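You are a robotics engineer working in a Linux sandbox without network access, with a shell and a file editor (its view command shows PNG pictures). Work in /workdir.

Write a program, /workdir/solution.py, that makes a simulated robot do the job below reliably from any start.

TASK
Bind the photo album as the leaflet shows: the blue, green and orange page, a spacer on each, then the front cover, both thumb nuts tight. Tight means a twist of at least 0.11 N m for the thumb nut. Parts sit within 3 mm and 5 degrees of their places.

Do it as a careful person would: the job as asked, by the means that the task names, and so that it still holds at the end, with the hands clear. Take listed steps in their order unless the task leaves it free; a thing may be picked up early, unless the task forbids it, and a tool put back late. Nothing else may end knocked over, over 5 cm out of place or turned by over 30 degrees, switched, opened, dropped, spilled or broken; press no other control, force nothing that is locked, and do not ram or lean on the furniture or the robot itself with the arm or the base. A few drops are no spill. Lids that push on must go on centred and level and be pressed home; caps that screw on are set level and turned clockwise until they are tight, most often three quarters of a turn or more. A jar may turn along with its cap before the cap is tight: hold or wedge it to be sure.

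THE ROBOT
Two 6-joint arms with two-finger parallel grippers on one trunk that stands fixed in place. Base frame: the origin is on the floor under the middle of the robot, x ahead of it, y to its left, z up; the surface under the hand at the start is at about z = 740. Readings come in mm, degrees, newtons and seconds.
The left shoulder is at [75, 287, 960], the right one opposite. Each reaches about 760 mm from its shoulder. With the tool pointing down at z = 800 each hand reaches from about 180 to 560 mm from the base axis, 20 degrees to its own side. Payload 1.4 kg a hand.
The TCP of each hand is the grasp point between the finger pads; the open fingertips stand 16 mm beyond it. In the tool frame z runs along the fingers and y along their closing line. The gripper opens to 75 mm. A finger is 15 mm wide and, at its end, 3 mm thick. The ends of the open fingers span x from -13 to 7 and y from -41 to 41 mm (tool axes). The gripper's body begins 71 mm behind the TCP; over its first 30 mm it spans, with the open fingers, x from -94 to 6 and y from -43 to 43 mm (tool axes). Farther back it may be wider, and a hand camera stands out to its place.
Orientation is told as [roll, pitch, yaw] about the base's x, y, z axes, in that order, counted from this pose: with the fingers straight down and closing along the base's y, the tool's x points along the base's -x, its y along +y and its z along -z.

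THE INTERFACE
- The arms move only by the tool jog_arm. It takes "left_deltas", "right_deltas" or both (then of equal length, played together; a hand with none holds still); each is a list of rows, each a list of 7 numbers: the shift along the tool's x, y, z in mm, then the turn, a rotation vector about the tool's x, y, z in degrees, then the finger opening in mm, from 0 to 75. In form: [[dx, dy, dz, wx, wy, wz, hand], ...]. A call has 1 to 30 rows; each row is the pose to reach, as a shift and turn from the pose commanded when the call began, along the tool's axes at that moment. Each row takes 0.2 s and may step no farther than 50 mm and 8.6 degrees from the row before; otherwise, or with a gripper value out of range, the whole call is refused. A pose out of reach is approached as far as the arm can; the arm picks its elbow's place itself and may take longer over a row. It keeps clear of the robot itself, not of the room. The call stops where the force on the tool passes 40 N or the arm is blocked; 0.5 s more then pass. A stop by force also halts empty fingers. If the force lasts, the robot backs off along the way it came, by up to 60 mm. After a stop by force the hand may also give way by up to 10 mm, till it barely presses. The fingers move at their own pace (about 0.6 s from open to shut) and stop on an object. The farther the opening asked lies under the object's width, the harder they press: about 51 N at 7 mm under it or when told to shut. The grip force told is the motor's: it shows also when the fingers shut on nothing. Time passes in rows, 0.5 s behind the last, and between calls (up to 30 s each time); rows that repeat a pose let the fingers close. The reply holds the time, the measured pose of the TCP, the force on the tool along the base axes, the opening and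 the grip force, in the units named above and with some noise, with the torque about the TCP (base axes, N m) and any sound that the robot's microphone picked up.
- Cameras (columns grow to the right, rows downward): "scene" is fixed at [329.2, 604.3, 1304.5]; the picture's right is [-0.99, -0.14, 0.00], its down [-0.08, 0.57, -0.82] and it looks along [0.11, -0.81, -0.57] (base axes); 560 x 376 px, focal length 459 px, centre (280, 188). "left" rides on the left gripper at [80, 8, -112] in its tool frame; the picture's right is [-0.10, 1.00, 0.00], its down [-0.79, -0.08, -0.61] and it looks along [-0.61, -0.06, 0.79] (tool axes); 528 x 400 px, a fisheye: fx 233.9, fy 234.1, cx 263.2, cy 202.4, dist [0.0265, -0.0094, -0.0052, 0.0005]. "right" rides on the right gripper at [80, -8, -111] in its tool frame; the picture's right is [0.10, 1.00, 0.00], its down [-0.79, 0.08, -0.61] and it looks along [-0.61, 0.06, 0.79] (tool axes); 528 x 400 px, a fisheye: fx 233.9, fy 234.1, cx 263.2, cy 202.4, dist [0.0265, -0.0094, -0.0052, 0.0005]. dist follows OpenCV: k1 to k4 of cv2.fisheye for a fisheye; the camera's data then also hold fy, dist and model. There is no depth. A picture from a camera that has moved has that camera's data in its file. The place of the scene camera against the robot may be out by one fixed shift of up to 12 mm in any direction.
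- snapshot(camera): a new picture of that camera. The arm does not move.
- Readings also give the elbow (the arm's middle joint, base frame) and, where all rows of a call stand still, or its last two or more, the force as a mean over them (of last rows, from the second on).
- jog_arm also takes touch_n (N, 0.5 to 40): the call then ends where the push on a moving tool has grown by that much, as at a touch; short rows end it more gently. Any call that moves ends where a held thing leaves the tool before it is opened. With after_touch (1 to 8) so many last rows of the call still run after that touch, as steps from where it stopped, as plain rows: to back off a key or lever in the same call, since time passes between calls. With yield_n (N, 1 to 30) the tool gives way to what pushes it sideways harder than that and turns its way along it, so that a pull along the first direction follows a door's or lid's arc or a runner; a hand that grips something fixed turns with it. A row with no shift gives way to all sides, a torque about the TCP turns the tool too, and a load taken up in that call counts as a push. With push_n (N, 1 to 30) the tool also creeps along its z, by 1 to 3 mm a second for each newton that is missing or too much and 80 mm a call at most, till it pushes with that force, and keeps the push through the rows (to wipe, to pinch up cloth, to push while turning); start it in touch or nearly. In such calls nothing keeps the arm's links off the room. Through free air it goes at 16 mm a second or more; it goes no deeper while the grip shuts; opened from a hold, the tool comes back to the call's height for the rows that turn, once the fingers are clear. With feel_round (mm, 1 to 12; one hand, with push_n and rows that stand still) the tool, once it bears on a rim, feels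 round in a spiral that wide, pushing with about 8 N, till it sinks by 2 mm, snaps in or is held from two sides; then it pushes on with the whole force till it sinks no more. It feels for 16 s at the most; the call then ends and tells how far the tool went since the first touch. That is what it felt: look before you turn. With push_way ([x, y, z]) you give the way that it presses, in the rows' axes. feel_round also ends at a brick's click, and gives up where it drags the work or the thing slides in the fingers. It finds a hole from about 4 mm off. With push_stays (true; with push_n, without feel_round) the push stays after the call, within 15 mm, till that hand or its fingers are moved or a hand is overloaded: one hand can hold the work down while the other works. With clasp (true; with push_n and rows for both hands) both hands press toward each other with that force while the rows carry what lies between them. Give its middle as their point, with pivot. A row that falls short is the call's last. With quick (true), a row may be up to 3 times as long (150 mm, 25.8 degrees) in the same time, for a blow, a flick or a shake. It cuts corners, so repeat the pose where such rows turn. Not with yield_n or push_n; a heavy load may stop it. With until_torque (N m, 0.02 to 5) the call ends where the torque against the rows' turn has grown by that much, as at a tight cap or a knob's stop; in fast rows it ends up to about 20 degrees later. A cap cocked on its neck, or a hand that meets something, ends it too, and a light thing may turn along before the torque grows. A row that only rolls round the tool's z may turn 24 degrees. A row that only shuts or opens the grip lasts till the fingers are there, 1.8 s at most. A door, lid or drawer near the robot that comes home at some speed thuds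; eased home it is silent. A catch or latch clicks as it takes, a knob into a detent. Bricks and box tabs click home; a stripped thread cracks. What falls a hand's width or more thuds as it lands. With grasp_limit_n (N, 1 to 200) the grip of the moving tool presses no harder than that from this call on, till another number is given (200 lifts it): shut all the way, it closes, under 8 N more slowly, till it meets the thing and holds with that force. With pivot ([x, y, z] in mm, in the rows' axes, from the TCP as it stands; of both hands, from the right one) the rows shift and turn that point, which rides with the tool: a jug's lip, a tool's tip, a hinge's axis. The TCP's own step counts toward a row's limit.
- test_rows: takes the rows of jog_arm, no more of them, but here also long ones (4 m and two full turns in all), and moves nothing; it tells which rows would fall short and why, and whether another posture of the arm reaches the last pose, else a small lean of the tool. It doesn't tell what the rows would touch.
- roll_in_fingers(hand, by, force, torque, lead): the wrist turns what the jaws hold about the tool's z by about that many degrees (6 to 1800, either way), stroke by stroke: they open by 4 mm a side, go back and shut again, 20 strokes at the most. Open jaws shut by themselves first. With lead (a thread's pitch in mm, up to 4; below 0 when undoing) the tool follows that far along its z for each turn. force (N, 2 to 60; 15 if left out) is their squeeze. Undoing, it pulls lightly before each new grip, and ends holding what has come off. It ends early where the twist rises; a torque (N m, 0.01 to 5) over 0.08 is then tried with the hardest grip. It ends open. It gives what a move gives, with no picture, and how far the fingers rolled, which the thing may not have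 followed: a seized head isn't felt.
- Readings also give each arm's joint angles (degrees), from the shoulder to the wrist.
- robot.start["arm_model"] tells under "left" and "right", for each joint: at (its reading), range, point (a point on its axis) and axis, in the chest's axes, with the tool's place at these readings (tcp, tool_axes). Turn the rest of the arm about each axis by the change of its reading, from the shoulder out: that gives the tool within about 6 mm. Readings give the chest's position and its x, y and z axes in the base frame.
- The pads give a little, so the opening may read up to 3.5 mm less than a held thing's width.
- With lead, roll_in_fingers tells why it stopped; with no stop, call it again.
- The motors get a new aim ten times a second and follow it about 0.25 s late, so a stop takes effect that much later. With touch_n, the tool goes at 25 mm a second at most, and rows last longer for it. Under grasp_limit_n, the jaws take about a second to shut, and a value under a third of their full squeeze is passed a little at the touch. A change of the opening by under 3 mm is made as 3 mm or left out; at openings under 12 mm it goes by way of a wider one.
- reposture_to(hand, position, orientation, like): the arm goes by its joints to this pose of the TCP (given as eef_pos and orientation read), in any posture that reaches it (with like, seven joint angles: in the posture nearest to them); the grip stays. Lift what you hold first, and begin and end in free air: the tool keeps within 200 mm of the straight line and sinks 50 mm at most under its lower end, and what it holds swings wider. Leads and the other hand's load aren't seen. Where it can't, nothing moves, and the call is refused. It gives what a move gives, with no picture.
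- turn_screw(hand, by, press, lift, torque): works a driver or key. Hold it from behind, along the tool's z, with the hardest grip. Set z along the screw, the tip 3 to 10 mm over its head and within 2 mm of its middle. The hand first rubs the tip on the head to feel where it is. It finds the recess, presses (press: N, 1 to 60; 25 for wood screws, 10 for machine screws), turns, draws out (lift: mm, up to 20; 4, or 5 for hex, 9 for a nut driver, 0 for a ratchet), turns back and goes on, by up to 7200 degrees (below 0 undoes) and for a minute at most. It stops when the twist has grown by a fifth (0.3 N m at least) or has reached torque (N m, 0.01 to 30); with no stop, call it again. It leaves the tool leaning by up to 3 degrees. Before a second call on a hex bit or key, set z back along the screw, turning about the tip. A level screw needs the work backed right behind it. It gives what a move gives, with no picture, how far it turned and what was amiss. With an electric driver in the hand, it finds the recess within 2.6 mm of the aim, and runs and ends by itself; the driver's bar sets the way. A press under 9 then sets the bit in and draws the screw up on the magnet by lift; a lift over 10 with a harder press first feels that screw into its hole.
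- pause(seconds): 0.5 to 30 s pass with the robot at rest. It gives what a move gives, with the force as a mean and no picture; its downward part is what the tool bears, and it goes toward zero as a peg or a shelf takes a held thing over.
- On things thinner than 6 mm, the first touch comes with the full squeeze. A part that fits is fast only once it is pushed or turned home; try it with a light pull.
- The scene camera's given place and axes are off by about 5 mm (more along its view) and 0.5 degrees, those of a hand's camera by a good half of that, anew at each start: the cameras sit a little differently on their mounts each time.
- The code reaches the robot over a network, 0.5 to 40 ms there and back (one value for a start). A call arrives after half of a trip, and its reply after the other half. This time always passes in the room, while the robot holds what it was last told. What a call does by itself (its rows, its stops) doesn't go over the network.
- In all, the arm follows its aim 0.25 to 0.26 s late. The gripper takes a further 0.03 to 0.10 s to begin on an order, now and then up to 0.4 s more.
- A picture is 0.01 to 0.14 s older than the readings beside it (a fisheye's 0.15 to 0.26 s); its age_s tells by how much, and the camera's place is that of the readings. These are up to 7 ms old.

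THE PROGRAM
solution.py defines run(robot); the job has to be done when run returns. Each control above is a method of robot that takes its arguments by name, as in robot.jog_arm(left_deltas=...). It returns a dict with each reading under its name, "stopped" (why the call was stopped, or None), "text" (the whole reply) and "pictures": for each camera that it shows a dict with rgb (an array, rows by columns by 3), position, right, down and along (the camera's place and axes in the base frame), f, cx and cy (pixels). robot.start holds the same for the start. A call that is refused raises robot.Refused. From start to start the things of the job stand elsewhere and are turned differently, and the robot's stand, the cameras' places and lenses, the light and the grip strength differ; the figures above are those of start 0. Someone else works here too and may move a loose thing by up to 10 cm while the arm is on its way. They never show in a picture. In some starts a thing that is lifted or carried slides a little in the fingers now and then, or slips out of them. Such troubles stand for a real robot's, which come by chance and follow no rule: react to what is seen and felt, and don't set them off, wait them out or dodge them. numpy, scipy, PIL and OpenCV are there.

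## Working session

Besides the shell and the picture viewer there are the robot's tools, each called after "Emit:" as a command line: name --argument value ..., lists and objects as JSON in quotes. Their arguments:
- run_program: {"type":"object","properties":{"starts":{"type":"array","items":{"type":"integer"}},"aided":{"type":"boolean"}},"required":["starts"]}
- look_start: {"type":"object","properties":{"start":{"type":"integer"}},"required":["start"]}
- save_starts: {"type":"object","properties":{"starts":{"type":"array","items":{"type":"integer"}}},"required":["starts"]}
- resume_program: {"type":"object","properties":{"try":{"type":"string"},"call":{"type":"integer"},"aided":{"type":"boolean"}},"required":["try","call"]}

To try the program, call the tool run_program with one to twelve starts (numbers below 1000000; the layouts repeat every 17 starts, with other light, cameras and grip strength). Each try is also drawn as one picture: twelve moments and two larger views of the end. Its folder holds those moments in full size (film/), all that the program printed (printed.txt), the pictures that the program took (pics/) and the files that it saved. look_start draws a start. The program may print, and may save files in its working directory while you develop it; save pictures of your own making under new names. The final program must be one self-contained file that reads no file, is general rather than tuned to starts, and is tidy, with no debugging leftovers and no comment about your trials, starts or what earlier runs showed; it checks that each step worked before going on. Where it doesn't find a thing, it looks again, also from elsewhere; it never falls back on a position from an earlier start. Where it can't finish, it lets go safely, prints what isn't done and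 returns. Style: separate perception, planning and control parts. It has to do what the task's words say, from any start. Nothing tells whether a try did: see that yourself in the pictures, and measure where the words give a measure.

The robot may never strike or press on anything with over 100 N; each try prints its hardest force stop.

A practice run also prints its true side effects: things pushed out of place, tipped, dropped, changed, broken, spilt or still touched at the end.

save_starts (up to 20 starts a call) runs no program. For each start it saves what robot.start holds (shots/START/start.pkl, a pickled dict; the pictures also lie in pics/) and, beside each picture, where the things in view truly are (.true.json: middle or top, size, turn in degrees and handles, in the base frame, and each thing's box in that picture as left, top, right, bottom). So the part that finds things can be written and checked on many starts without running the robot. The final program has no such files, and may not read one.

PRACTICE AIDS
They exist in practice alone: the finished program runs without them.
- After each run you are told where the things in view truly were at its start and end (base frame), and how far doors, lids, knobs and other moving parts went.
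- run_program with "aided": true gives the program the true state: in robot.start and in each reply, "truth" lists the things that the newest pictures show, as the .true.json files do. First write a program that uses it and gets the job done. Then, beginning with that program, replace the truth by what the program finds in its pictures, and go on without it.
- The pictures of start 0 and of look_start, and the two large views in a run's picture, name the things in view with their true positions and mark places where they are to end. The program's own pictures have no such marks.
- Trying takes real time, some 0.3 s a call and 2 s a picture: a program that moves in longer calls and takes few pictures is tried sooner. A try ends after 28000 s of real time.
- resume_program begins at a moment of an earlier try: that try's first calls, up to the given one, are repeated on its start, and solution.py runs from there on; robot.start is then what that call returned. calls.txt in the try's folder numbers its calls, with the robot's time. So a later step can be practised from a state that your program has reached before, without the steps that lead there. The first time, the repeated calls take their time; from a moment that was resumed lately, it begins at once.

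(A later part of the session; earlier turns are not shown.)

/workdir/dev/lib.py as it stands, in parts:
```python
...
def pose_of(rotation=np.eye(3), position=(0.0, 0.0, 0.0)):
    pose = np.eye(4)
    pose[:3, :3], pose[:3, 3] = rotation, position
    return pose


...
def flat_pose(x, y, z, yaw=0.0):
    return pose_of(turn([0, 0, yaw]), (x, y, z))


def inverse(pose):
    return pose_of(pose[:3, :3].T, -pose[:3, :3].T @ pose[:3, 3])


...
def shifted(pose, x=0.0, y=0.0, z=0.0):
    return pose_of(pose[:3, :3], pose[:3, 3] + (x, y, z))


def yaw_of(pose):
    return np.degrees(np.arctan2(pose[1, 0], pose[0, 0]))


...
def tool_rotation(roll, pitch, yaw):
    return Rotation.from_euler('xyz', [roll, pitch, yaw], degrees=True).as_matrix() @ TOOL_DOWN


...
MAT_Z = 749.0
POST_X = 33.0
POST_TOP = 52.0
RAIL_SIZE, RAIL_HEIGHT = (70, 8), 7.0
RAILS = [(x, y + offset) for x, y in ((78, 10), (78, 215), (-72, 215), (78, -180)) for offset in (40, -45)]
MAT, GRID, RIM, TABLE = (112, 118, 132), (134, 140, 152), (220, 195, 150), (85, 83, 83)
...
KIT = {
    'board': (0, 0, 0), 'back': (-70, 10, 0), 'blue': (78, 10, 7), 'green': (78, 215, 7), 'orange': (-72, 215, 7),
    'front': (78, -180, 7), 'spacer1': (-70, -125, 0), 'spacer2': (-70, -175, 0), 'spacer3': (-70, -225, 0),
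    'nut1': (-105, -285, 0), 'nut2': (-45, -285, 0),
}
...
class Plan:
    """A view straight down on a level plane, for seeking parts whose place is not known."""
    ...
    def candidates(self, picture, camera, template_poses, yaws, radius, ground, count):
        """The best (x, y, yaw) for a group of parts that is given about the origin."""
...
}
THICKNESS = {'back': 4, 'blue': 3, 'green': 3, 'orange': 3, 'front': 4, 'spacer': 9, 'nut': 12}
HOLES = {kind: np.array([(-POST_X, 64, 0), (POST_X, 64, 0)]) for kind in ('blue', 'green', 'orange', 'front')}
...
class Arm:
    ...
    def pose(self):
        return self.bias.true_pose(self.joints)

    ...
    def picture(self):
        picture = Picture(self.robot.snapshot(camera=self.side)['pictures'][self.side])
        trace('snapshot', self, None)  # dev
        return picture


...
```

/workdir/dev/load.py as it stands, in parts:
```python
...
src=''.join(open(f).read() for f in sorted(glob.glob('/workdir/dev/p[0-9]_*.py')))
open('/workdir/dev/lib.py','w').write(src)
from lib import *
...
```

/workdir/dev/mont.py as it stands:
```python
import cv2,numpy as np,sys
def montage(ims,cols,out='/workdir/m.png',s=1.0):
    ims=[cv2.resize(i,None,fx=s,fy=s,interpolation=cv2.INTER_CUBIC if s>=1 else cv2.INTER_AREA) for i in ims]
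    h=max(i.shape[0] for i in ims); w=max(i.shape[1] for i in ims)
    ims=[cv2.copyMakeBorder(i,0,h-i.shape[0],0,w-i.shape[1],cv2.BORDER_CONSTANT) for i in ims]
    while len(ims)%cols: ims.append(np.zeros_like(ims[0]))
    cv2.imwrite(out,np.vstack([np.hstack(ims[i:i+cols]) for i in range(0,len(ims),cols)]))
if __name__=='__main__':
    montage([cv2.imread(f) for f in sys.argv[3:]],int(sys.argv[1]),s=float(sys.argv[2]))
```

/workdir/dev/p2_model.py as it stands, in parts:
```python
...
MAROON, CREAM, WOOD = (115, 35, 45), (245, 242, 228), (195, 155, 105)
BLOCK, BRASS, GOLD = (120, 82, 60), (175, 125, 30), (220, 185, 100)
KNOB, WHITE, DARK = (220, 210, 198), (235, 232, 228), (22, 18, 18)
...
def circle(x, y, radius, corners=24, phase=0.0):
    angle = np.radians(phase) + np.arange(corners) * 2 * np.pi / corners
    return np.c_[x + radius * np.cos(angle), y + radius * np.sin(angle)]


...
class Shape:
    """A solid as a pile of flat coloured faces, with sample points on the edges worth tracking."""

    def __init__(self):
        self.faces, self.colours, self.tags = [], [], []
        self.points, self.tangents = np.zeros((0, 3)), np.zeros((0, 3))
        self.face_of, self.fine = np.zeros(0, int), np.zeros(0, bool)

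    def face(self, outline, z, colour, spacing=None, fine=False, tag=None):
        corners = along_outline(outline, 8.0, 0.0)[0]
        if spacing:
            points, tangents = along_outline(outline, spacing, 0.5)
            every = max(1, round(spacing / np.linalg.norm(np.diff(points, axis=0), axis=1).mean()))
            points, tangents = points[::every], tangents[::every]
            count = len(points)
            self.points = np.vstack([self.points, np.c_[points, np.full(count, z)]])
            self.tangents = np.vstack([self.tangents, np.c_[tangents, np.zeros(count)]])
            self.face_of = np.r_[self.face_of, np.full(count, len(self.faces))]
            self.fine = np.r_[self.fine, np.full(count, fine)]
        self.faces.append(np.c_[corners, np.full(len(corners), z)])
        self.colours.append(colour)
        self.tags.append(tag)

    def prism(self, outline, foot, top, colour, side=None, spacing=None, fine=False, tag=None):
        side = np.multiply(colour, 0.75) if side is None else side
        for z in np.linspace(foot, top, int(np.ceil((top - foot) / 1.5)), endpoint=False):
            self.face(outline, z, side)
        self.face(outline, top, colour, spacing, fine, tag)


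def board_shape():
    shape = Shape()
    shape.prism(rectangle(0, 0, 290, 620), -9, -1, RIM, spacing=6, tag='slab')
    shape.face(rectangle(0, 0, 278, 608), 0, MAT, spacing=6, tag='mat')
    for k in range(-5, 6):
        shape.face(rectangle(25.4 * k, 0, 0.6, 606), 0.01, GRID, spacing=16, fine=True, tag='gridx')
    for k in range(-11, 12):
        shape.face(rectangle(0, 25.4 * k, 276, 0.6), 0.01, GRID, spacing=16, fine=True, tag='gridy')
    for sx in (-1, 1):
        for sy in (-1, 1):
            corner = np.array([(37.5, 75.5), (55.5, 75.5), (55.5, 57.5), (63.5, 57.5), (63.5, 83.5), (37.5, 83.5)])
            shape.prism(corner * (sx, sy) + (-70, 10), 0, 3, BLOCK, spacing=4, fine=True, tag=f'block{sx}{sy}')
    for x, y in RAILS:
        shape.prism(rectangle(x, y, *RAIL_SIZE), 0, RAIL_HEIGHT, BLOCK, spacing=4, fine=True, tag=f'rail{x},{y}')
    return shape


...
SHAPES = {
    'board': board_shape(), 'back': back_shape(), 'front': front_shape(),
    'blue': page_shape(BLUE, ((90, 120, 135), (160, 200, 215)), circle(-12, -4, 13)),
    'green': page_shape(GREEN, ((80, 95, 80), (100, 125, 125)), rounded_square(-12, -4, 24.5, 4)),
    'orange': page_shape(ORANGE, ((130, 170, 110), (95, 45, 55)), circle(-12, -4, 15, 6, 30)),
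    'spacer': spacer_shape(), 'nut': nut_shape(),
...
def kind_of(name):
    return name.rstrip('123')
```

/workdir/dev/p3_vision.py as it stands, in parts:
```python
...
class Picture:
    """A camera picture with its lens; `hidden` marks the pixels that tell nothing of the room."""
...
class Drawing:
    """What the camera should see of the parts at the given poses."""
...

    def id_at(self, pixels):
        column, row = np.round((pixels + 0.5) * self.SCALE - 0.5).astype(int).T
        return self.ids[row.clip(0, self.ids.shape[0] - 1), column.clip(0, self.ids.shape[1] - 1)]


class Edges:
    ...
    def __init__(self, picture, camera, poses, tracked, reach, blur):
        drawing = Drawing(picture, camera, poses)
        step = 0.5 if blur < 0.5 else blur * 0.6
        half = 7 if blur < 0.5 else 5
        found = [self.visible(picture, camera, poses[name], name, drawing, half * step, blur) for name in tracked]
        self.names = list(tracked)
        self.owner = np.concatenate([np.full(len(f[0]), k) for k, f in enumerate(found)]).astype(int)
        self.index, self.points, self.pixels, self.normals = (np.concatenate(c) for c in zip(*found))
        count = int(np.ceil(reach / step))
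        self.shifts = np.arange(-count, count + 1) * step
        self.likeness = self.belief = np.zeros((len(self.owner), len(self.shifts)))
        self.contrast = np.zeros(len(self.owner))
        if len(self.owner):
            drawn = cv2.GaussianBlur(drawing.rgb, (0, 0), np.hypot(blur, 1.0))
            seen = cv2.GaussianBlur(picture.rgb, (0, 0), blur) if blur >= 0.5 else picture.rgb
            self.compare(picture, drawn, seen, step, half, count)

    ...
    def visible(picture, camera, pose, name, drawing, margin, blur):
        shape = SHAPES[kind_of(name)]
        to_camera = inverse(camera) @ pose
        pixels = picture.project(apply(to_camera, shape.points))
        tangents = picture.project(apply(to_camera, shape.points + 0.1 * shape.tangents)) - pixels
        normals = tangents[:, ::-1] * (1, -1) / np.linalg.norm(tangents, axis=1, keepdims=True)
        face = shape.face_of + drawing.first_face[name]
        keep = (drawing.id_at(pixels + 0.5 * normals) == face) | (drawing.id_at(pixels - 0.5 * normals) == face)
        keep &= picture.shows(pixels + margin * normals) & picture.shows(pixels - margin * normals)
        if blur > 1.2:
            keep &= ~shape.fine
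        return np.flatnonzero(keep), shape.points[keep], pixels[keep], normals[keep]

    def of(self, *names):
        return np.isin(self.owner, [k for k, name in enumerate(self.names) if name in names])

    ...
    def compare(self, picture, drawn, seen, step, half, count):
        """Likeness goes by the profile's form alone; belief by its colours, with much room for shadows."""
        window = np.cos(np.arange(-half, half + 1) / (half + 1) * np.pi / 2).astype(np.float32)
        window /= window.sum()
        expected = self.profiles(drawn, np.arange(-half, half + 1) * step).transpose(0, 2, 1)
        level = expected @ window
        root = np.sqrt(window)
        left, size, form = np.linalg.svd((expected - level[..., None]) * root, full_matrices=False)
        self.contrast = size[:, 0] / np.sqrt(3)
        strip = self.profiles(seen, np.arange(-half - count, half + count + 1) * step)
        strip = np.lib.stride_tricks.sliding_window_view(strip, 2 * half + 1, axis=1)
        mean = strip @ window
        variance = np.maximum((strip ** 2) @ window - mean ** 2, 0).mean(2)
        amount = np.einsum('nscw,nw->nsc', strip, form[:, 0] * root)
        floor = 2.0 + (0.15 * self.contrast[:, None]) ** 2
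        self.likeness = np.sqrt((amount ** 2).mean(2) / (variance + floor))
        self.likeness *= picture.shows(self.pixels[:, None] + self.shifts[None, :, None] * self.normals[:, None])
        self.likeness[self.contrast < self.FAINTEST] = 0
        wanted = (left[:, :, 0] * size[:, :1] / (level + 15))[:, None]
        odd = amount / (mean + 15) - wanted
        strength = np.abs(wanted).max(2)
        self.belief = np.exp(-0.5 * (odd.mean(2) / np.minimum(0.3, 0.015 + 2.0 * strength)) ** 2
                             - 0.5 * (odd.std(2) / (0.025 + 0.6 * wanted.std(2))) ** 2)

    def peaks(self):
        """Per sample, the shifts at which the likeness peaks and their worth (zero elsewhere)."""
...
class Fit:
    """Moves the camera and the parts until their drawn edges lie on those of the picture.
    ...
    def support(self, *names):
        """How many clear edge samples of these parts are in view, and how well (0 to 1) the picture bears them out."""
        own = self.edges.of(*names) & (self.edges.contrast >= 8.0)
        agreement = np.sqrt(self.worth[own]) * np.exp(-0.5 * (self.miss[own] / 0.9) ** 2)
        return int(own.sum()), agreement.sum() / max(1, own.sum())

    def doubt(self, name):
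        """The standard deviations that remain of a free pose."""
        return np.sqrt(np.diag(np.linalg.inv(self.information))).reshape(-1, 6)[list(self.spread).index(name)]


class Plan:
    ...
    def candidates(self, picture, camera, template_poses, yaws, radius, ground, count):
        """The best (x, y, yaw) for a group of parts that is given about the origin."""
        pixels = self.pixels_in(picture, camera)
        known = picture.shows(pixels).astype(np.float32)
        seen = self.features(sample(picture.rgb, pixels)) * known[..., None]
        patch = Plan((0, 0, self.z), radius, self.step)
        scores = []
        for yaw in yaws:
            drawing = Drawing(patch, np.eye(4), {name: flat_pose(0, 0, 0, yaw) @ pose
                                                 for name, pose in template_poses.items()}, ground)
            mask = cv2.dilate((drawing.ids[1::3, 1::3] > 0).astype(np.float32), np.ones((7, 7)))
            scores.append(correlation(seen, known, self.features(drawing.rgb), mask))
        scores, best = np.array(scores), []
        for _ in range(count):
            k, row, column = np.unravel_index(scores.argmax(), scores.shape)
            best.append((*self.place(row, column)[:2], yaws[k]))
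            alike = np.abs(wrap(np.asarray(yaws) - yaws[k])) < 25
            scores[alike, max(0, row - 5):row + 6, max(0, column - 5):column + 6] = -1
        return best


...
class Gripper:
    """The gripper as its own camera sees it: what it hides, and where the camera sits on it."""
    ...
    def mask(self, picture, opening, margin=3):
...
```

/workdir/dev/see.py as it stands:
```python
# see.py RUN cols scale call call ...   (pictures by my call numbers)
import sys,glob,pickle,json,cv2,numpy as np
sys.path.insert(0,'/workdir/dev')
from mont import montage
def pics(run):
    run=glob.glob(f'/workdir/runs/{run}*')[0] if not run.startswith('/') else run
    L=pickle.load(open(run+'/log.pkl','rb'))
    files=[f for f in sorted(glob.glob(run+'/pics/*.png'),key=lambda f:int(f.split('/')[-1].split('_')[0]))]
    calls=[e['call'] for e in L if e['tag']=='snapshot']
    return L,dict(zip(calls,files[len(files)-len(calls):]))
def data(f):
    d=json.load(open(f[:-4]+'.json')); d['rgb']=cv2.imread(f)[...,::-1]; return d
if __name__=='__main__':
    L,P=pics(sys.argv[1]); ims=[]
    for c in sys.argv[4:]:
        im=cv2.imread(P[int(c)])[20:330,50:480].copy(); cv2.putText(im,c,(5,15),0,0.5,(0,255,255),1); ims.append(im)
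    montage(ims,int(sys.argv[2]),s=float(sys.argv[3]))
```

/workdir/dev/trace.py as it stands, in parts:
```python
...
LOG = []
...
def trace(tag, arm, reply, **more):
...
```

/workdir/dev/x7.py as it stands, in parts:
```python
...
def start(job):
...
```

Emit:
resume_program --try "011_start2" --call 224 --aided true

```text
start 2: the program ran to its end; ended at 496 s after 41 calls; force stops 0; side effects: album nut is still touched; picture: runs/013_start2/film.png
truly, at the start (base frame, mm): album page middle [462.0, -20.0, 762.0], turned -90.0 degrees; album spacer middle [314.0, -155.0, 753.0], turned -90.0 degrees; album page middle [462.0, 185.0, 762.0], turned -90.0 degrees; album spacer middle [314.0, -205.0, 753.0], turned -90.0 degrees; album page middle [312.0, 185.0, 762.0], turned -90.0 degrees; album spacer middle [314.0, -255.0, 753.0], turned -90.0 degrees; front cover middle [462.0, -210.0, 763.0], turned -90.0 degrees; thumb nut middle [279.0, -315.0, 755.0], turned -90.0 degrees; thumb nut middle [339.0, -315.0, 755.0], turned -90.0 degrees; back cover middle [314.0, -20.0, 775.0], turned -90.0 degrees; photo album project board middle [384.0, -30.0, 748.0], turned -90.0 degrees; photo album leaflet middle [669.0, -125.0, 873.0], turned -90.0 degrees; yellow rainbow t-shirt middle [494.0, -549.0, 773.0], its own corners (two of the hem, then the upper outer ends) [[428.0, -552.0, 741.0], [484.0, -554.0, 741.0], [522.0, -647.0, 741.0], [436.0, -471.0, 746.0]], the middle of its top edge [577.0, -555.0, 742.0], 20% lying open
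truly, at the end (base frame, mm): album page middle [315.0, -21.0, 759.0], turned -90.0 degrees; album spacer middle [315.0, 44.0, 760.0], turned -89.0 degrees; album page middle [315.0, -20.0, 771.0], turned -90.0 degrees; album spacer middle [315.0, 44.0, 772.0], turned -90.0 degrees; album page middle [316.0, -21.0, 783.0], turned -90.0 degrees; album spacer middle [316.0, 44.0, 784.0], turned -90.0 degrees; front cover middle [316.0, -20.0, 796.0], turned -90.0 degrees; thumb nut middle [282.0, 43.0, 799.0], turned -155.0 degrees; thumb nut middle [339.0, -315.0, 755.0], turned -90.0 degrees; back cover middle [315.0, -21.0, 775.0], turned -90.0 degrees; photo album project board middle [384.0, -30.0, 748.0], turned -90.0 degrees; photo album leaflet middle [669.0, -125.0, 873.0], turned -90.0 degrees
0, 45.0, 799.0], -100.0, 0, [793.0, 805.0])] []
[252] t 476.1
[252] step 90 [279.56  36.86 813.7 ] 95.07 op 17.5 F [1.2 0.3 0.8] T [-0.05 -0.08  0.16] [([281.0, 45.0, 799.0], -110.0, 0, [793.0, 805.0])] []
[253] t 477.6
[253] step 80 [279.34  36.75 813.54] 85.68 op 17.5 F [ 1.4 -0.2  0.9] T [-0.06  0.    0.2 ] [([281.0, 45.0, 799.0], -119.0, 0, [793.0, 805.0])] []
[254] t 479.2
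[254] step 70 [279.15  36.44 813.65] 76.08 op 17.7 F [ 0.6 -0.4 -0.2] T [-0.02  0.12  0.22] [([282.0, 45.0, 799.0], -128.0, 0, [793.0, 805.0])] []
[255] t 480.7
[255] step 60 [278.68  36.49 813.54] 66.68 op 17.7 F [ 0.7 -1.   0.5] T [-0.02  0.03  0.31] [([282.0, 45.0, 799.0], -136.0, 0, [793.0, 805.0])] []
[256] t 482.3
[256] step 50 [278.3   36.84 813.28] 56.88 op 17.7 F [ 0.3 -1.   0.7] T [0.06 0.04 0.39] [([282.0, 45.0, 799.0], -145.0, 0, [793.0, 805.0])] []
[257] t 483.8
[257] step 40 [277.75  37.05 813.32] 47.19 op 17.9 F [ 0.7 -0.4  0.4] T [0.05 0.03 0.45] [([282.0, 45.0, 799.0], -153.0, 0, [793.0, 805.0])] []
[258] t 485.4
[258] step 30 [276.46  36.59 813.08] 36.99 op 18.6 F [-1.1 -1.9  1. ] T [0.12 0.03 0.33] [([282.0, 45.0, 799.0], -154.0, 0, [793.0, 805.0])] []
[259] t 486.9
[259] step 20 [274.48  36.47 812.79] 25.1 op 18.6 F [-1.3 -1.7  1.6] T [0.13 0.05 0.13] [([282.0, 45.0, 799.0], -154.0, 0, [793.0, 805.0])] []
[260] t 488.4
[260] step 10 [272.33  37.51 813.13] 13.81 op 17.9 F [-1.1  0.8  1.5] T [ 0.07 -0.01 -0.03] [([282.0, 45.0, 799.0], -154.0, 0, [793.0, 805.0])] []
[261] t 490.0
[261] step 0 [271.94  38.45 812.95] 5.21 op 17.5 F [-1.1  1.8  0.9] T [-0.07 -0.02  0.16] [([282.0, 45.0, 799.0], -154.0, 0, [793.0, 805.0])] []
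[262] t 491.5
[262] step -10 [271.43  39.47 812.98] -3.39 op 17.7 F [-1.8  0.1  0.7] T [ 0.08 -0.05  0.24] [([282.0, 45.0, 799.0], -155.0, 0, [793.0, 805.0])] []
[263] t 493.1
[263] step -20 [270.29  41.33 812.94] -13.78 op 18.1 F [-0.8 -0.1  0.9] T [ 0.14 -0.05  0.23] [([282.0, 45.0, 799.0], -155.0, 0, [793.0, 805.0])] []
[264] STOP stopped in row 4 (right hand): the held thing left the tool; the commanded pose is now the measured one
[264] t 494.6
[264] step -30 [262.6   44.72 819.53] -25.31 op 0.0 F [0.  0.4 0.5] T [0.03 0.02 0.05] [([282.0, 44.0, 799.0], -155.0, 0, [793.0, 805.0])] ['stopped in row 4 (right hand): the held thing left the tool; the commanded pose is now the measured one']
[265] t 496.1
[265] step -40 [267.06  45.   818.23] -36.14 op 0.0 F [-2.3  2.2  2.2] T [0.01 0.08 0.02] [([282.0, 43.0, 799.0], -155.0, 0, [793.0, 805.0])] []
```

```bash
cd /workdir; cat $(ls -d runs/* | tail -1)/printed.txt | cut -c1-200 | grep -v '\] t ' | head -48;  cat $(ls -d runs/* | tail -1)/printed.txt | grep '\] t ' | head -8 | tr '\n' ' '
```

```text
[226] turned 50 [279.48  40.22 813.18] -47.09 op 18.6 F [-0.2  0.5  0.1] T [0.   0.04 0.06] [([282.0, 44.0, 804.0], 46.0, 0, [797.0, 810.0])] []
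[227] back [280.37  40.12 815.6 ] 127.79 op 29.6 F [ 1.8  2.8 -0.4] T [-0.02  0.01 -0.01] [([282.0, 44.0, 803.0], 46.0, 0, [797.0, 809.0])] []
[228] turned 225 [278.31  41.11 814.1 ] -46.8 op 17.7 F [ 0.8  2.8 -0.2] T [-0.07 -0.02  0.04] [([282.0, 44.0, 803.0], -119.0, 0, [797.0, 809.0])] []
[229] back [280.2   39.71 815.39] 127.89 op 29.6 F [ 0.6  2.6 -1. ] T [-0.08 -0.01 -0.03] [([282.0, 44.0, 803.0], -119.0, 0, [797.0, 809.0])] []
[230] turned 400 [278.42  40.9  813.48] -46.8 op 17.7 F [ 0.7  3.1 -0.3] T [-0.01  0.03  0.07] [([282.0, 44.0, 802.0], 64.0, 0, [796.0, 808.0])] []
[232] turned 575 [279.28  40.13 813.34] -46.6 op 17.7 F [-0.7  1.4  1.1] T [ 0.16 -0.12  0.  ] [([281.0, 44.0, 802.0], -116.0, 0, [796.0, 808.0])] []
[234] turned 750 [278.62  40.9  814.26] -46.59 op 17.7 F [ 0.4  1.7 -0.5] T [ 0.12 -0.14  0.03] [([282.0, 44.0, 802.0], 64.0, 0, [796.0, 808.0])] []
[236] turned 925 [278.25  40.47 813.58] -46.99 op 17.7 F [-0.4  1.   0. ] T [ 0.05 -0.19  0.03] [([281.0, 44.0, 801.0], -117.0, 0, [795.0, 807.0])] []
[238] turned 1100 [278.51  41.2  813.78] -47.0 op 17.7 F [0.4 2.1 0.3] T [-0.13  0.07  0.08] [([282.0, 44.0, 801.0], 64.0, 0, [795.0, 807.0])] []
[240] turned 1275 [278.82  39.39 813.92] -46.99 op 17.7 F [0.9 1.5 1.1] T [ 0.13 -0.11 -0.01] [([281.0, 44.0, 800.0], -117.0, 0, [794.0, 806.0])] []
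[242] turned 1450 [278.72  41.02 813.45] -46.7 op 17.7 F [ 0.3  1.4 -0.2] T [ 0.14 -0.06  0.05] [([282.0, 44.0, 800.0], 64.0, 0, [794.0, 806.0])] []
[244] turned 1625 [278.77  40.21 814.02] -46.7 op 17.7 F [0.  0.7 0.7] T [ 0.11 -0.2   0.04] [([281.0, 44.0, 800.0], -117.0, 0, [794.0, 806.0])] []
[246] turned 1800 [279.13  40.93 813.82] -46.69 op 17.7 F [-0.1  1.5 -0.1] T [ 0.11 -0.11  0.03] [([282.0, 44.0, 799.0], 64.0, 0, [793.0, 805.0])] []
[248] STOP stopped in row 10 (right hand): the torque grew by the amount asked; the commanded pose is now the measured one
[248] turned 1975 [278.25  39.61 813.38] -18.7 op 17.5 F [-2.6 -0.8 -1.3] T [-0.08 -0.03 -0.08] [([281.0, 44.0, 799.0], -88.0, 0, [793.0, 805.0])] ['stopped in row 10 (right hand): the torque grew by 
[249] back [280.75  38.28 814.7 ] 123.18 op 29.4 F [ 0.7  2.8 -0.3] T [ 0.05  0.03 -0.02] [([281.0, 44.0, 799.0], -88.0, 0, [793.0, 805.0])] []
[249] checkpoint
[250] step 110 [280.08  37.45 813.97] 114.38 op 17.5 F [-0.7  0.  -1.3] T [ 0.05 -0.02  0.05] [([281.0, 45.0, 799.0], -92.0, 0, [793.0, 805.0])] []
[251] step 100 [279.91  37.16 813.96] 104.78 op 17.5 F [ 0.  -0.9 -0.2] T [-0.06  0.01  0.13] [([281.0, 45.0, 799.0], -100.0, 0, [793.0, 805.0])] []
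[252] step 90 [279.56  36.86 813.7 ] 95.07 op 17.5 F [1.2 0.3 0.8] T [-0.05 -0.08  0.16] [([281.0, 45.0, 799.0], -110.0, 0, [793.0, 805.0])] []
[253] step 80 [279.34  36.75 813.54] 85.68 op 17.5 F [ 1.4 -0.2  0.9] T [-0.06  0.    0.2 ] [([281.0, 45.0, 799.0], -119.0, 0, [793.0, 805.0])] []
[254] step 70 [279.15  36.44 813.65] 76.08 op 17.7 F [ 0.6 -0.4 -0.2] T [-0.02  0.12  0.22] [([282.0, 45.0, 799.0], -128.0, 0, [793.0, 805.0])] []
[255] step 60 [278.68  36.49 813.54] 66.68 op 17.7 F [ 0.7 -1.   0.5] T [-0.02  0.03  0.31] [([282.0, 45.0, 799.0], -136.0, 0, [793.0, 805.0])] []
[256] step 50 [278.3   36.84 813.28] 56.88 op 17.7 F [ 0.3 -1.   0.7] T [0.06 0.04 0.39] [([282.0, 45.0, 799.0], -145.0, 0, [793.0, 805.0])] []
[257] step 40 [277.75  37.05 813.32] 47.19 op 17.9 F [ 0.7 -0.4  0.4] T [0.05 0.03 0.45] [([282.0, 45.0, 799.0], -153.0, 0, [793.0, 805.0])] []
[258] step 30 [276.46  36.59 813.08] 36.99 op 18.6 F [-1.1 -1.9  1. ] T [0.12 0.03 0.33] [([282.0, 45.0, 799.0], -154.0, 0, [793.0, 805.0])] []
[259] step 20 [274.48  36.47 812.79] 25.1 op 18.6 F [-1.3 -1.7  1.6] T [0.13 0.05 0.13] [([282.0, 45.0, 799.0], -154.0, 0, [793.0, 805.0])] []
[260] step 10 [272.33  37.51 813.13] 13.81 op 17.9 F [-1.1  0.8  1.5] T [ 0.07 -0.01 -0.03] [([282.0, 45.0, 799.0], -154.0, 0, [793.0, 805.0])] []
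[261] step 0 [271.94  38.45 812.95] 5.21 op 17.5 F [-1.1  1.8  0.9] T [-0.07 -0.02  0.16] [([282.0, 45.0, 799.0], -154.0, 0, [793.0, 805.0])] []
[262] step -10 [271.43  39.47 812.98] -3.39 op 17.7 F [-1.8  0.1  0.7] T [ 0.08 -0.05  0.24] [([282.0, 45.0, 799.0], -155.0, 0, [793.0, 805.0])] []
[263] step -20 [270.29  41.33 812.94] -13.78 op 18.1 F [-0.8 -0.1  0.9] T [ 0.14 -0.05  0.23] [([282.0, 45.0, 799.0], -155.0, 0, [793.0, 805.0])] []
[264] STOP stopped in row 4 (right hand): the held thing left the tool; the commanded pose is now the measured one
[264] step -30 [262.6   44.72 819.53] -25.31 op 0.0 F [0.  0.4 0.5] T [0.03 0.02 0.05] [([282.0, 44.0, 799.0], -155.0, 0, [793.0, 805.0])] ['stopped in row 4 (right hand): the held thing left the tool
[265] step -40 [267.06  45.   818.23] -36.14 op 0.0 F [-2.3  2.2  2.2] T [0.01 0.08 0.02] [([282.0, 43.0, 799.0], -155.0, 0, [793.0, 805.0])] []
[225] t 392.9 [226] t 396.7 [227] t 399.2 [228] t 403.4 [229] t 405.9 [230] t 409.7 [231] t 412.2 [232] t 416.4 
```

```bash
cd /workdir/dev; python - <<'PYEOF'
s=open('p2_model.py').read()
s=s.replace('''    def __init__(self):
        self.faces, self.colours, self.tags = [], [], []
''','''    def __init__(self, shiny=False):
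        self.shiny, self.faces, self.colours = shiny, [], []
''')
s=s.replace("        self.tags.append(tag)\n","")
import re
s=s.replace(", tag=None","").replace("spacing, fine, tag)","spacing, fine)")
s=re.sub(r", tag=f?'[^']*'","",s)
s=s.replace('''    shape = Shape()
    shape.prism(circle(0, 0, 10), 0, 12, BRASS, side=(110, 75, 15), spacing=2.5)
''','''    shape = Shape(shiny=True)
    shape.face(circle(0, 0, 10), 0, DULL_BRASS, spacing=2.5)
    shape.prism(circle(0, 0, 10), 1.5, 12, BRASS, side=DULL_BRASS, spacing=2.5)
''')
s=s.replace("BLOCK, BRASS, GOLD = (120, 82, 60), (175, 125, 30), (220, 185, 100)","BLOCK, BRASS, DULL_BRASS, GOLD = (120, 82, 60), (175, 125, 30), (110, 75, 15), (220, 185, 100)")
open('p2_model.py','w').write(s)
s=open('p3_vision.py').read()
s=s.replace('''        drawing = Drawing(picture, camera, poses)
        step =''','''        self.drawing = drawing = Drawing(picture, camera, poses)
        step =''')
s=s.replace('''        self.index, self.points, self.pixels, self.normals = (np.concatenate(c) for c in zip(*found))
''','''        self.points, self.pixels, self.normals = (np.concatenate(column) for column in zip(*found))
        self.shiny = self.of(*(name for name in tracked if SHAPES[kind_of(name)].shiny))
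''')
s=s.replace("        return np.flatnonzero(keep), shape.points[keep]","        return shape.points[keep]")
s=s.replace("        floor = 2.0 + (0.15 * self.contrast[:, None]) ** 2\n","        floor = 2.0 + (np.where(self.shiny, 0.04, 0.15) * self.contrast)[:, None] ** 2\n")
s=s.replace('''                             - 0.5 * (odd.std(2) / (0.025 + 0.6 * wanted.std(2))) ** 2)
''','''                             - 0.5 * (odd.std(2) / (0.025 + 0.6 * wanted.std(2))) ** 2)
        self.belief[self.shiny] = np.minimum(1, amount[self.shiny].std(2) / (mean[self.shiny].mean(2) + 15) / 0.04)
''')
s=s.replace('''    def id_at(self, pixels):''','''    def area_of(self, name):
        ids = self.ids[1::self.SCALE, 1::self.SCALE]
        return (ids >= self.first_face[name]) & (ids < self.first_face[name] + len(SHAPES[kind_of(name)].faces))

    def id_at(self, pixels):''')
s=s.replace("(drawing.ids[1::3, 1::3] > 0).astype(np.float32)","np.float32(sum(drawing.area_of(name) for name in template_poses))")
s=s.replace('''    def doubt(self, name):''','''    def hue_match(self, name):
        """How well (-1 to 1) the picture's hue agrees with the drawn one over a part."""
        area = self.edges.drawing.area_of(name) & (self.picture.hidden == 0)
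        if not area.any():
            return 0.0
        seen, drawn = (np.log(image[area] + 10).mean(0) for image in (self.picture.rgb, self.edges.drawing.rgb))
        seen, drawn = seen - seen.mean(), drawn - drawn.mean()
        return seen @ drawn / np.linalg.norm(drawn) / np.hypot(np.linalg.norm(seen), 0.1)

    def doubt(self, name):''')
open('p3_vision.py','w').write(s)
PYEOF
cat > t13.py <<'PYEOF'
from load import *
from see import pics,data
D=pickle.load(open('D.pkl','rb')); print(type(D),len(D),D[0].keys() if isinstance(D[0],dict) else [type(x) for x in D[0]])
L,P=pics('009')
for call in (203,205,207,209,212,214):
    e=[e for e in L if e['tag']=='look' and e['call']==call][0]
    pic=Picture(data(P[call])); Gripper(e['mount']).mask(pic,e['opening'])
    out=[]
    for d in ((0,0),(1.5,0),(-1.5,1),(0,-2)):
        poses=dict(e['poses']); poses['nut1']=shifted(poses['nut1'],*d)
        f=Fit(pic,e['camera'],poses,{'camera':np.ones(6)*.01,'nut1':np.r_[3,3,.01,.01,.01,.01]},Fit.MEDIUM)
        out.append(np.r_[(inverse(e['pose'])@f.poses['nut1'])[:3,3],f.support('nut1')[1]])
    print(call,*out,f.support('nut1')[0],round(f.hue_match('nut1'),2))
PYEOF
python t13.py
```

```text
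<class 'list'> 112 dict_keys(['s', 'i', 'tag', 'c', 'p', 'r', 'cam', 'B'])
203 [ 3.28 -3.62 45.5   0.85] [ 3.24 -3.65 45.5   0.86] [ 3.31 -3.59 45.5   0.85] [ 3.3  -3.7  45.5   0.86] 36 0.99
205 [ 0.4  -1.17 18.33  0.67] [ 0.36 -1.16 18.33  0.67] [ 0.44 -1.14 18.33  0.68] [ 0.44 -1.2  18.33  0.67] 36 0.97
207 [-1.05  0.21 17.57  0.38] [-1.04  0.19 17.57  0.36] [ 0.66  0.32 17.57  0.31] [ 0.05 -1.29 17.57  0.24] 22 0.94
209 [-0.5   0.51 17.79  0.33] [-0.51  0.35 17.79  0.34] [-0.17  1.33 17.79  0.32] [-0.65  0.02 17.79  0.31] 29 0.95
212 [ 0.3  -0.41 17.67  0.52] [ 0.2  -0.4  17.67  0.52] [ 0.18 -0.06 17.66  0.52] [ 0.33 -0.41 17.67  0.52] 28 0.93
214 [ 0.21  0.13 17.57  0.5 ] [ 0.15  0.11 17.57  0.5 ] [ 0.23  0.16 17.57  0.5 ] [ 0.28  0.08 17.57  0.5 ] 29 0.94
```

```bash
cd /workdir/dev; python - <<'PYEOF'
s=open('p3_vision.py').read()
s=s.rstrip('\n')+'''


def spread_of(level, height=0.01, tilt=0.01, yaw=0.01):
    return np.array([level, level, height, tilt, tilt, yaw])


CAMERA_NEAR, CAMERA_FAR = spread_of(3, 3, 1, 1), spread_of(15, 15, 4, 4)
LYING, ANYHOW = spread_of(4, 0.3, 0.2, 4), spread_of(10, 10, 8, 8)


def find_board(picture, camera):
    """The board's pose if the camera is where it is thought to be, or None."""
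    kit = {name: flat_pose(*place) for name, place in KIT.items()}
    plan = Plan((430, 0, MAT_Z + 4), (330, 620), 5)
    for x, y, yaw in plan.candidates(picture, camera, kit, np.arange(-32, 33, 4), (300, 360), TABLE, 4):
        board = flat_pose(x, y, MAT_Z, yaw)
        fit = Fit(picture, camera, {name: board @ pose for name, pose in kit.items()}, {'camera': CAMERA_FAR}, Fit.WIDE)
        count, share = fit.support(*kit)
        if count > 400 and share > 0.42:
            return camera @ inverse(fit.camera) @ board
    return None


def levelled(pose, z):
    return flat_pose(pose[0, 3], pose[1, 3], z, yaw_of(pose))


def confirmed(fit, name):
    """Whether the picture bears out a part where the fit has put it."""
    count, share = fit.support(name)
    fewest, least = {'nut': (12, 0.45), 'spacer': (30, 0.5), 'back': (30, 0.4)}.get(kind_of(name), (70, 0.45))
    return count >= fewest and share >= least and fit.hue_match(name) > 0.6


def search(picture, camera, poses, name):
    """Seeks a part all over the board and round it, among the known `poses`; gives its pose or None."""
    kind = kind_of(name)
    step, period, radius = {'nut': (1.5, 10, 16), 'spacer': (2.0, 180, 62)}.get(kind, (3.0, 360, 100))
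    middle = poses['board'][:3, 3] + (0, 0, THICKNESS[kind] + (0 if kind in ('nut', 'spacer') else RAIL_HEIGHT))
    plan = Plan(middle, (250, 420), step)
    others = {other: pose for other, pose in poses.items() if other != name}
    best, best_share = None, 0.0
    for x, y, yaw in plan.candidates(picture, camera, {name: np.eye(4)}, np.arange(0, period, 10), (radius,) * 2, MAT, 8):
        guess = flat_pose(x, y, middle[2] - THICKNESS[kind], yaw)
        if any(kind_of(other) == kind and np.linalg.norm((pose - guess)[:2, 3]) < 12 for other, pose in others.items()):
            continue
        freedom = spread_of(5) if kind == 'nut' else spread_of(6, 4, 3, 6)
        fit = Fit(picture, camera, {**others, name: guess}, {name: freedom}, Fit.COARSE[1:], [name])
        trace('candidate', None, None, name=name, guess=guess, pose=fit.poses[name], support=fit.support(name), hue=fit.hue_match(name))  # dev
        if confirmed(fit, name) and fit.support(name)[1] > best_share:
            best, best_share = fit.poses[name], fit.support(name)[1]
    return best


'''
open('p3_vision.py','w').write(s)
s=open('p5_plan.py').read()
line=[l for l in s.splitlines(True) if l.startswith('THICKNESS')][0]
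open('p5_plan.py','w').write(s.replace(line,''))
s=open('p2_model.py').read()
s=s.replace("POST_TOP = 52.0\n","POST_TOP = 52.0\n"+line)
open('p2_model.py','w').write(s)
s=open('load.py').read()
s=s.replace("open('/workdir/dev/lib.py','w').write(src)","open('/workdir/dev/lib.py','w').write(src+'\\n\\n'+open('/workdir/dev/trace.py').read())")
open('load.py','w').write(s)
PYEOF
cat > t14.py <<'PYEOF'
from load import *
import json
NAMES={'album page':'page','album spacer':'spacer','thumb nut':'nut','front cover':'front','back cover':'back'}
for st in map(int,sys.argv[1:]):
    S=pickle.load(open(f'/workdir/shots/{st}/start.pkl','rb'))
    th=[t for c in('scene','left','right') for t in json.load(open(f'/workdir/shots/{st}/pics/000_{c}.true.json'))['things']]
    bc=[t for t in th if 'board' in t['name']][0]['centre']; Bt=flat_pose(bc[0],bc[1],749)
    for c in('left','right'):
        pic=Picture(S['pictures'][c]); rd=pose_of(tool_rotation(*S[c+'_orientation']),S[c+'_eef_pos'])
        g=Gripper(inverse(rd)@pic.told_pose); g.mask(pic,75,8); t=time.time()
        B=find_board(pic,pic.told_pose)
        if B is None: print(st,c,'NO BOARD'); continue
        cam=Bt@inverse(B)@pic.told_pose; poses={'board':Bt}; line=f'{st} {c} {time.time()-t:.1f}s'
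        for n in KIT:
            if n=='board': continue
            LOG.clear(); t=time.time()
            p=search(pic,cam,poses,n); dt=time.time()-t
            k='page' if n in('blue','green','orange') else kind_of(n)
            tr=np.array([x['centre'][:2] for x in th if NAMES.get(x['name'])==k])
            err=lambda p:np.linalg.norm(tr-p[:2,3],axis=1).min()
            false=max([(round(e['support'][1],2),e['support'][0],round(e['hue'],1)) for e in LOG if err(e['pose'])>8 and e['hue']>0.6 and e['support'][0]>=12],default=(0,0,0))
            if p is None: line+=f' | {n} NONE'
            else:
                poses[n]=p; e=[e for e in LOG if e['pose'] is p][0]
                line+=f' | {n} {err(p):.0f}{"!!!" if err(p)>8 else ""} {e["support"][1]:.2f}/{false[0]:.2f}'
        print(line,f'{dt:.1f}',flush=True)
PYEOF
(python t14.py 0 2 4 6 8 10 12 14 16 > /tmp/a.txt 2>&1 & sleep 3; python t14.py 1 3 5 7 9 11 13 15 > /tmp/b.txt 2>&1; wait); cat /tmp/a.txt /tmp/b.txt
```

```text
0 left 0.9s | back 1 0.80/0.53 | blue 1 0.59/0.35 | green 1 0.52/0.33 | orange 1 0.67/0.46 | front 422!!! 0.48/0.51 | spacer1 1 0.77/0.40 | spacer2 3 0.76/0.40 | spacer3 2 0.75/0.40 | nut1 17!!! 0.62/0.62 | nut2 1 0.64/0.62 0.6
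0 right 0.9s | back 1 0.77/0.50 | blue NONE | green 1 0.47/0.36 | orange 7 0.62/0.31 | front 1 0.60/0.33 | spacer1 1 0.83/0.54 | spacer2 1 0.75/0.56 | spacer3 1 0.68/0.56 | nut1 0 0.71/0.50 | nut2 0 0.63/0.50 0.6
2 left 0.9s | back 0 0.84/0.46 | blue 2 0.60/0.33 | green 0 0.62/0.35 | orange 0 0.70/0.36 | front 5 0.55/0.39 | spacer1 0 0.76/0.49 | spacer2 0 0.74/0.49 | spacer3 2 0.70/0.40 | nut1 2 0.64/0.50 | nut2 1 0.61/0.50 0.7
2 right 1.0s | back 1 0.76/0.46 | blue 4 0.64/0.22 | green 4 0.47/0.44 | orange 3 0.61/0.33 | front 0 0.73/0.36 | spacer1 0 0.82/0.57 | spacer2 0 0.80/0.57 | spacer3 0 0.80/0.55 | nut1 0 0.93/0.45 | nut2 0 0.92/0.45 0.6
4 left 0.9s | back 0 0.86/0.46 | blue 1 0.57/0.33 | green 4 0.50/0.34 | orange 0 0.70/0.35 | front 2 0.54/0.44 | spacer1 0 0.75/0.49 | spacer2 1 0.75/0.41 | spacer3 2 0.72/0.41 | nut1 1 0.68/0.49 | nut2 172!!! 0.49/0.49 0.6
4 right 0.9s | back 1 0.78/0.46 | blue 0 0.61/0.00 | green NONE | orange 3 0.57/0.53 | front 0 0.63/0.26 | spacer1 0 0.70/0.54 | spacer2 0 0.68/0.52 | spacer3 0 0.64/0.50 | nut1 0 0.80/0.45 | nut2 0 0.80/0.45 0.6
6 left 0.9s | back 0 0.77/0.41 | blue 1 0.61/0.24 | green 1 0.55/0.31 | orange 0 0.66/0.38 | front 1 0.47/0.28 | spacer1 2 0.73/0.27 | spacer2 2 0.69/0.27 | spacer3 1 0.68/0.27 | nut1 1 0.81/0.67 | nut2 149!!! 0.67/0.67 0.6
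6 right 0.9s | back 0 0.78/0.42 | blue 0 0.58/0.31 | green 7 0.49/0.34 | orange 2 0.63/0.50 | front 0 0.64/0.32 | spacer1 0 0.77/0.55 | spacer2 1 0.70/0.49 | spacer3 1 0.69/0.49 | nut1 1 0.79/0.49 | nut2 1 0.79/0.49 0.6
8 left 0.9s | back 1 0.83/0.45 | blue 1 0.54/0.34 | green 5 0.48/0.32 | orange 1 0.69/0.46 | front 1 0.72/0.53 | spacer1 1 0.75/0.51 | spacer2 0 0.75/0.51 | spacer3 0 0.75/0.51 | nut1 2 0.59/0.50 | nut2 112!!! 0.50/0.50 0.6
8 right 0.9s | back 1 0.78/0.42 | blue NONE | green NONE | orange 2 0.60/0.33 | front 1 0.63/0.41 | spacer1 1 0.75/0.54 | spacer2 0 0.72/0.54 | spacer3 1 0.70/0.50 | nut1 0 0.77/0.45 | nut2 0 0.64/0.45 0.6
10 left 0.8s | back 1 0.78/0.00 | blue 2 0.62/0.39 | green 0 0.49/0.29 | orange 1 0.65/0.32 | front 422!!! 0.48/0.48 | spacer1 1 0.81/0.00 | spacer2 2 0.80/0.00 | spacer3 2 0.77/0.00 | nut1 17!!! 0.72/0.72 | nut2 17!!! 0.64/0.64 1.0
10 right 1.3s | back NONE | blue 2 0.57/0.35 | green 14!!! 0.47/0.47 | orange 10!!! 0.45/0.45 | front NONE | spacer1 2 0.67/0.55 | spacer2 2 0.66/0.56 | spacer3 1 0.64/0.55 | nut1 212!!! 0.56/0.56 | nut2 359!!! 0.55/0.55 0.7
12 left 1.5s | back 0 0.80/0.47 | blue 2 0.55/0.26 | green 5 0.62/0.32 | orange 0 0.68/0.43 | front 24!!! 0.49/0.49 | spacer1 3 0.71/0.46 | spacer2 1 0.70/0.46 | spacer3 NONE | nut1 2 0.73/0.72 | nut2 158!!! 0.72/0.72 0.7
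12 right 1.1s | back 0 0.82/0.48 | blue 0 0.64/0.22 | green 2 0.46/0.21 | orange 7 0.61/0.29 | front 2 0.54/0.37 | spacer1 0 0.78/0.54 | spacer2 0 0.70/0.53 | spacer3 6 0.65/0.53 | nut1 0 0.72/0.48 | nut2 0 0.64/0.48 0.7
14 left 1.0s | back 0 0.73/0.40 | blue 1 0.57/0.31 | green 0 0.60/0.35 | orange 0 0.72/0.45 | front 1 0.54/0.41 | spacer1 1 0.81/0.52 | spacer2 1 0.81/0.52 | spacer3 0 0.79/0.52 | nut1 1 0.72/0.48 | nut2 162!!! 0.48/0.48 0.6
14 right 1.0s | back 0 0.74/0.42 | blue 1 0.59/0.38 | green 6 0.52/0.51 | orange 8!!! 0.61/0.61 | front 1 0.65/0.39 | spacer1 0 0.80/0.57 | spacer2 1 0.76/0.54 | spacer3 1 0.75/0.52 | nut1 1 0.71/0.45 | nut2 4 0.54/0.45 0.7
16 left 1.1s | back 0 0.77/0.42 | blue 1 0.57/0.43 | green 1 0.56/0.30 | orange 0 0.71/0.42 | front 3 0.61/0.46 | spacer1 1 0.68/0.47 | spacer2 2 0.67/0.47 | spacer3 1 0.65/0.47 | nut1 NONE | nut2 NONE 0.8
16 right 1.2s | back 0 0.82/0.45 | blue 2 0.59/0.33 | green 1 0.50/0.30 | orange 2 0.65/0.43 | front 1 0.65/0.50 | spacer1 0 0.71/0.51 | spacer2 1 0.65/0.47 | spacer3 1 0.65/0.47 | nut1 0 0.88/0.46 | nut2 0 0.82/0.46 0.8
1 left 0.9s | back 0 0.79/0.42 | blue 1 0.58/0.17 | green 0 0.51/0.32 | orange 0 0.68/0.43 | front 1 0.57/0.46 | spacer1 0 0.65/0.43 | spacer2 1 0.64/0.51 | spacer3 1 0.62/0.51 | nut1 1 0.67/0.47 | nut2 NONE 0.5
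1 right 0.9s | back 0 0.79/0.43 | blue NONE | green NONE | orange 1 0.61/0.38 | front 0 0.67/0.38 | spacer1 1 0.79/0.54 | spacer2 0 0.78/0.54 | spacer3 1 0.74/0.47 | nut1 1 0.73/0.48 | nut2 0 0.66/0.48 0.6
3 left 0.9s | back 0 0.79/0.47 | blue 5 0.63/0.20 | green 1 0.45/0.37 | orange 0 0.67/0.37 | front 423!!! 0.49/0.49 | spacer1 1 0.78/0.48 | spacer2 1 0.77/0.51 | spacer3 2 0.76/0.51 | nut1 1 0.70/0.51 | nut2 3 0.63/0.51 0.6
3 right 1.0s | back 2 0.75/0.47 | blue NONE | green NONE | orange 7 0.62/0.34 | front 1 0.55/0.34 | spacer1 0 0.79/0.56 | spacer2 1 0.77/0.56 | spacer3 0 0.75/0.56 | nut1 5 0.57/0.51 | nut2 93!!! 0.51/0.51 0.6
5 left 0.9s | back 1 0.79/0.45 | blue NONE | green 4 0.51/0.26 | orange 0 0.67/0.43 | front 2 0.51/0.41 | spacer1 1 0.74/0.31 | spacer2 2 0.73/0.31 | spacer3 4 0.70/0.31 | nut1 156!!! 0.73/0.73 | nut2 1 0.68/0.67 0.6
5 right 0.9s | back NONE | blue 1 0.61/0.28 | green 10!!! 0.50/0.50 | orange 13!!! 0.52/0.52 | front NONE | spacer1 2 0.74/0.54 | spacer2 3 0.72/0.54 | spacer3 418!!! 0.54/0.54 | nut1 211!!! 0.60/0.60 | nut2 565!!! 0.60/0.60 0.6
7 left 0.9s | back 0 0.79/0.47 | blue 6 0.64/0.24 | green 1 0.47/0.33 | orange 1 0.65/0.35 | front 2 0.49/0.47 | spacer1 1 0.74/0.51 | spacer2 1 0.73/0.49 | spacer3 1 0.72/0.55 | nut1 2 0.58/0.54 | nut2 4 0.55/0.54 0.6
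7 right 0.9s | back 9!!! 0.72/0.72 | blue 1 0.52/0.47 | green NONE | orange NONE | front NONE | spacer1 3 0.67/0.34 | spacer2 3 0.66/0.34 | spacer3 2 0.66/0.34 | nut1 2 0.73/0.60 | nut2 1 0.73/0.60 0.6
9 left 0.9s | back 1 0.79/0.45 | blue NONE | green 4 0.52/0.31 | orange 1 0.69/0.35 | front 2 0.51/0.38 | spacer1 2 0.81/0.49 | spacer2 2 0.80/0.49 | spacer3 1 0.77/0.50 | nut1 1 0.85/0.59 | nut2 11!!! 0.59/0.59 0.6
9 right 0.9s | back 5 0.73/0.72 | blue 2 0.53/0.47 | green 7 0.45/0.45 | orange 7 0.48/0.46 | front 406!!! 0.48/0.48 | spacer1 2 0.74/0.46 | spacer2 2 0.73/0.46 | spacer3 2 0.71/0.66 | nut1 2 0.73/0.67 | nut2 563!!! 0.67/0.67 0.6
11 left 0.9s | back 0 0.84/0.46 | blue 1 0.52/0.23 | green 4 0.57/0.34 | orange 0 0.68/0.36 | front 3 0.53/0.31 | spacer1 0 0.80/0.86 | spacer2 1 0.78/0.86 | spacer3 1 0.75/0.86 | nut1 0 0.71/0.57 | nut2 16!!! 0.57/0.57 0.7
11 right 1.1s | back 0 0.82/0.46 | blue 0 0.62/0.18 | green 2 0.46/0.30 | orange 3 0.58/0.56 | front 2 0.55/0.37 | spacer1 1 0.75/0.60 | spacer2 0 0.70/0.60 | spacer3 0 0.67/0.47 | nut1 0 0.86/0.46 | nut2 0 0.81/0.46 0.8
13 left 1.2s | back 0 0.80/0.41 | blue 1 0.63/0.40 | green 3 0.63/0.33 | orange 1 0.70/0.43 | front 1 0.67/0.42 | spacer1 0 0.77/0.50 | spacer2 1 0.76/0.50 | spacer3 0 0.76/0.50 | nut1 1 0.73/0.49 | nut2 558!!! 0.49/0.49 0.7
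13 right 1.1s | back 1 0.78/0.00 | blue 0 0.63/0.33 | green 10!!! 0.48/0.48 | orange 7 0.64/0.45 | front 0 0.64/0.34 | spacer1 0 0.80/0.57 | spacer2 1 0.75/0.53 | spacer3 1 0.73/0.52 | nut1 0 0.83/0.48 | nut2 1 0.74/0.48 0.8
15 left 1.1s | back 1 0.81/0.42 | blue 1 0.55/0.31 | green 4 0.58/0.28 | orange 0 0.73/0.34 | front 3 0.52/0.44 | spacer1 3 0.73/0.49 | spacer2 0 0.72/0.49 | spacer3 1 0.72/0.46 | nut1 1 0.66/0.60 | nut2 2 0.64/0.55 0.8
15 right 1.2s | back 1 0.77/0.48 | blue 1 0.58/0.27 | green 1 0.49/0.36 | orange 2 0.61/0.30 | front 1 0.64/0.41 | spacer1 0 0.72/0.53 | spacer2 0 0.70/0.50 | spacer3 0 0.64/0.51 | nut1 1 0.72/0.53 | nut2 0 0.65/0.53 0.7
```

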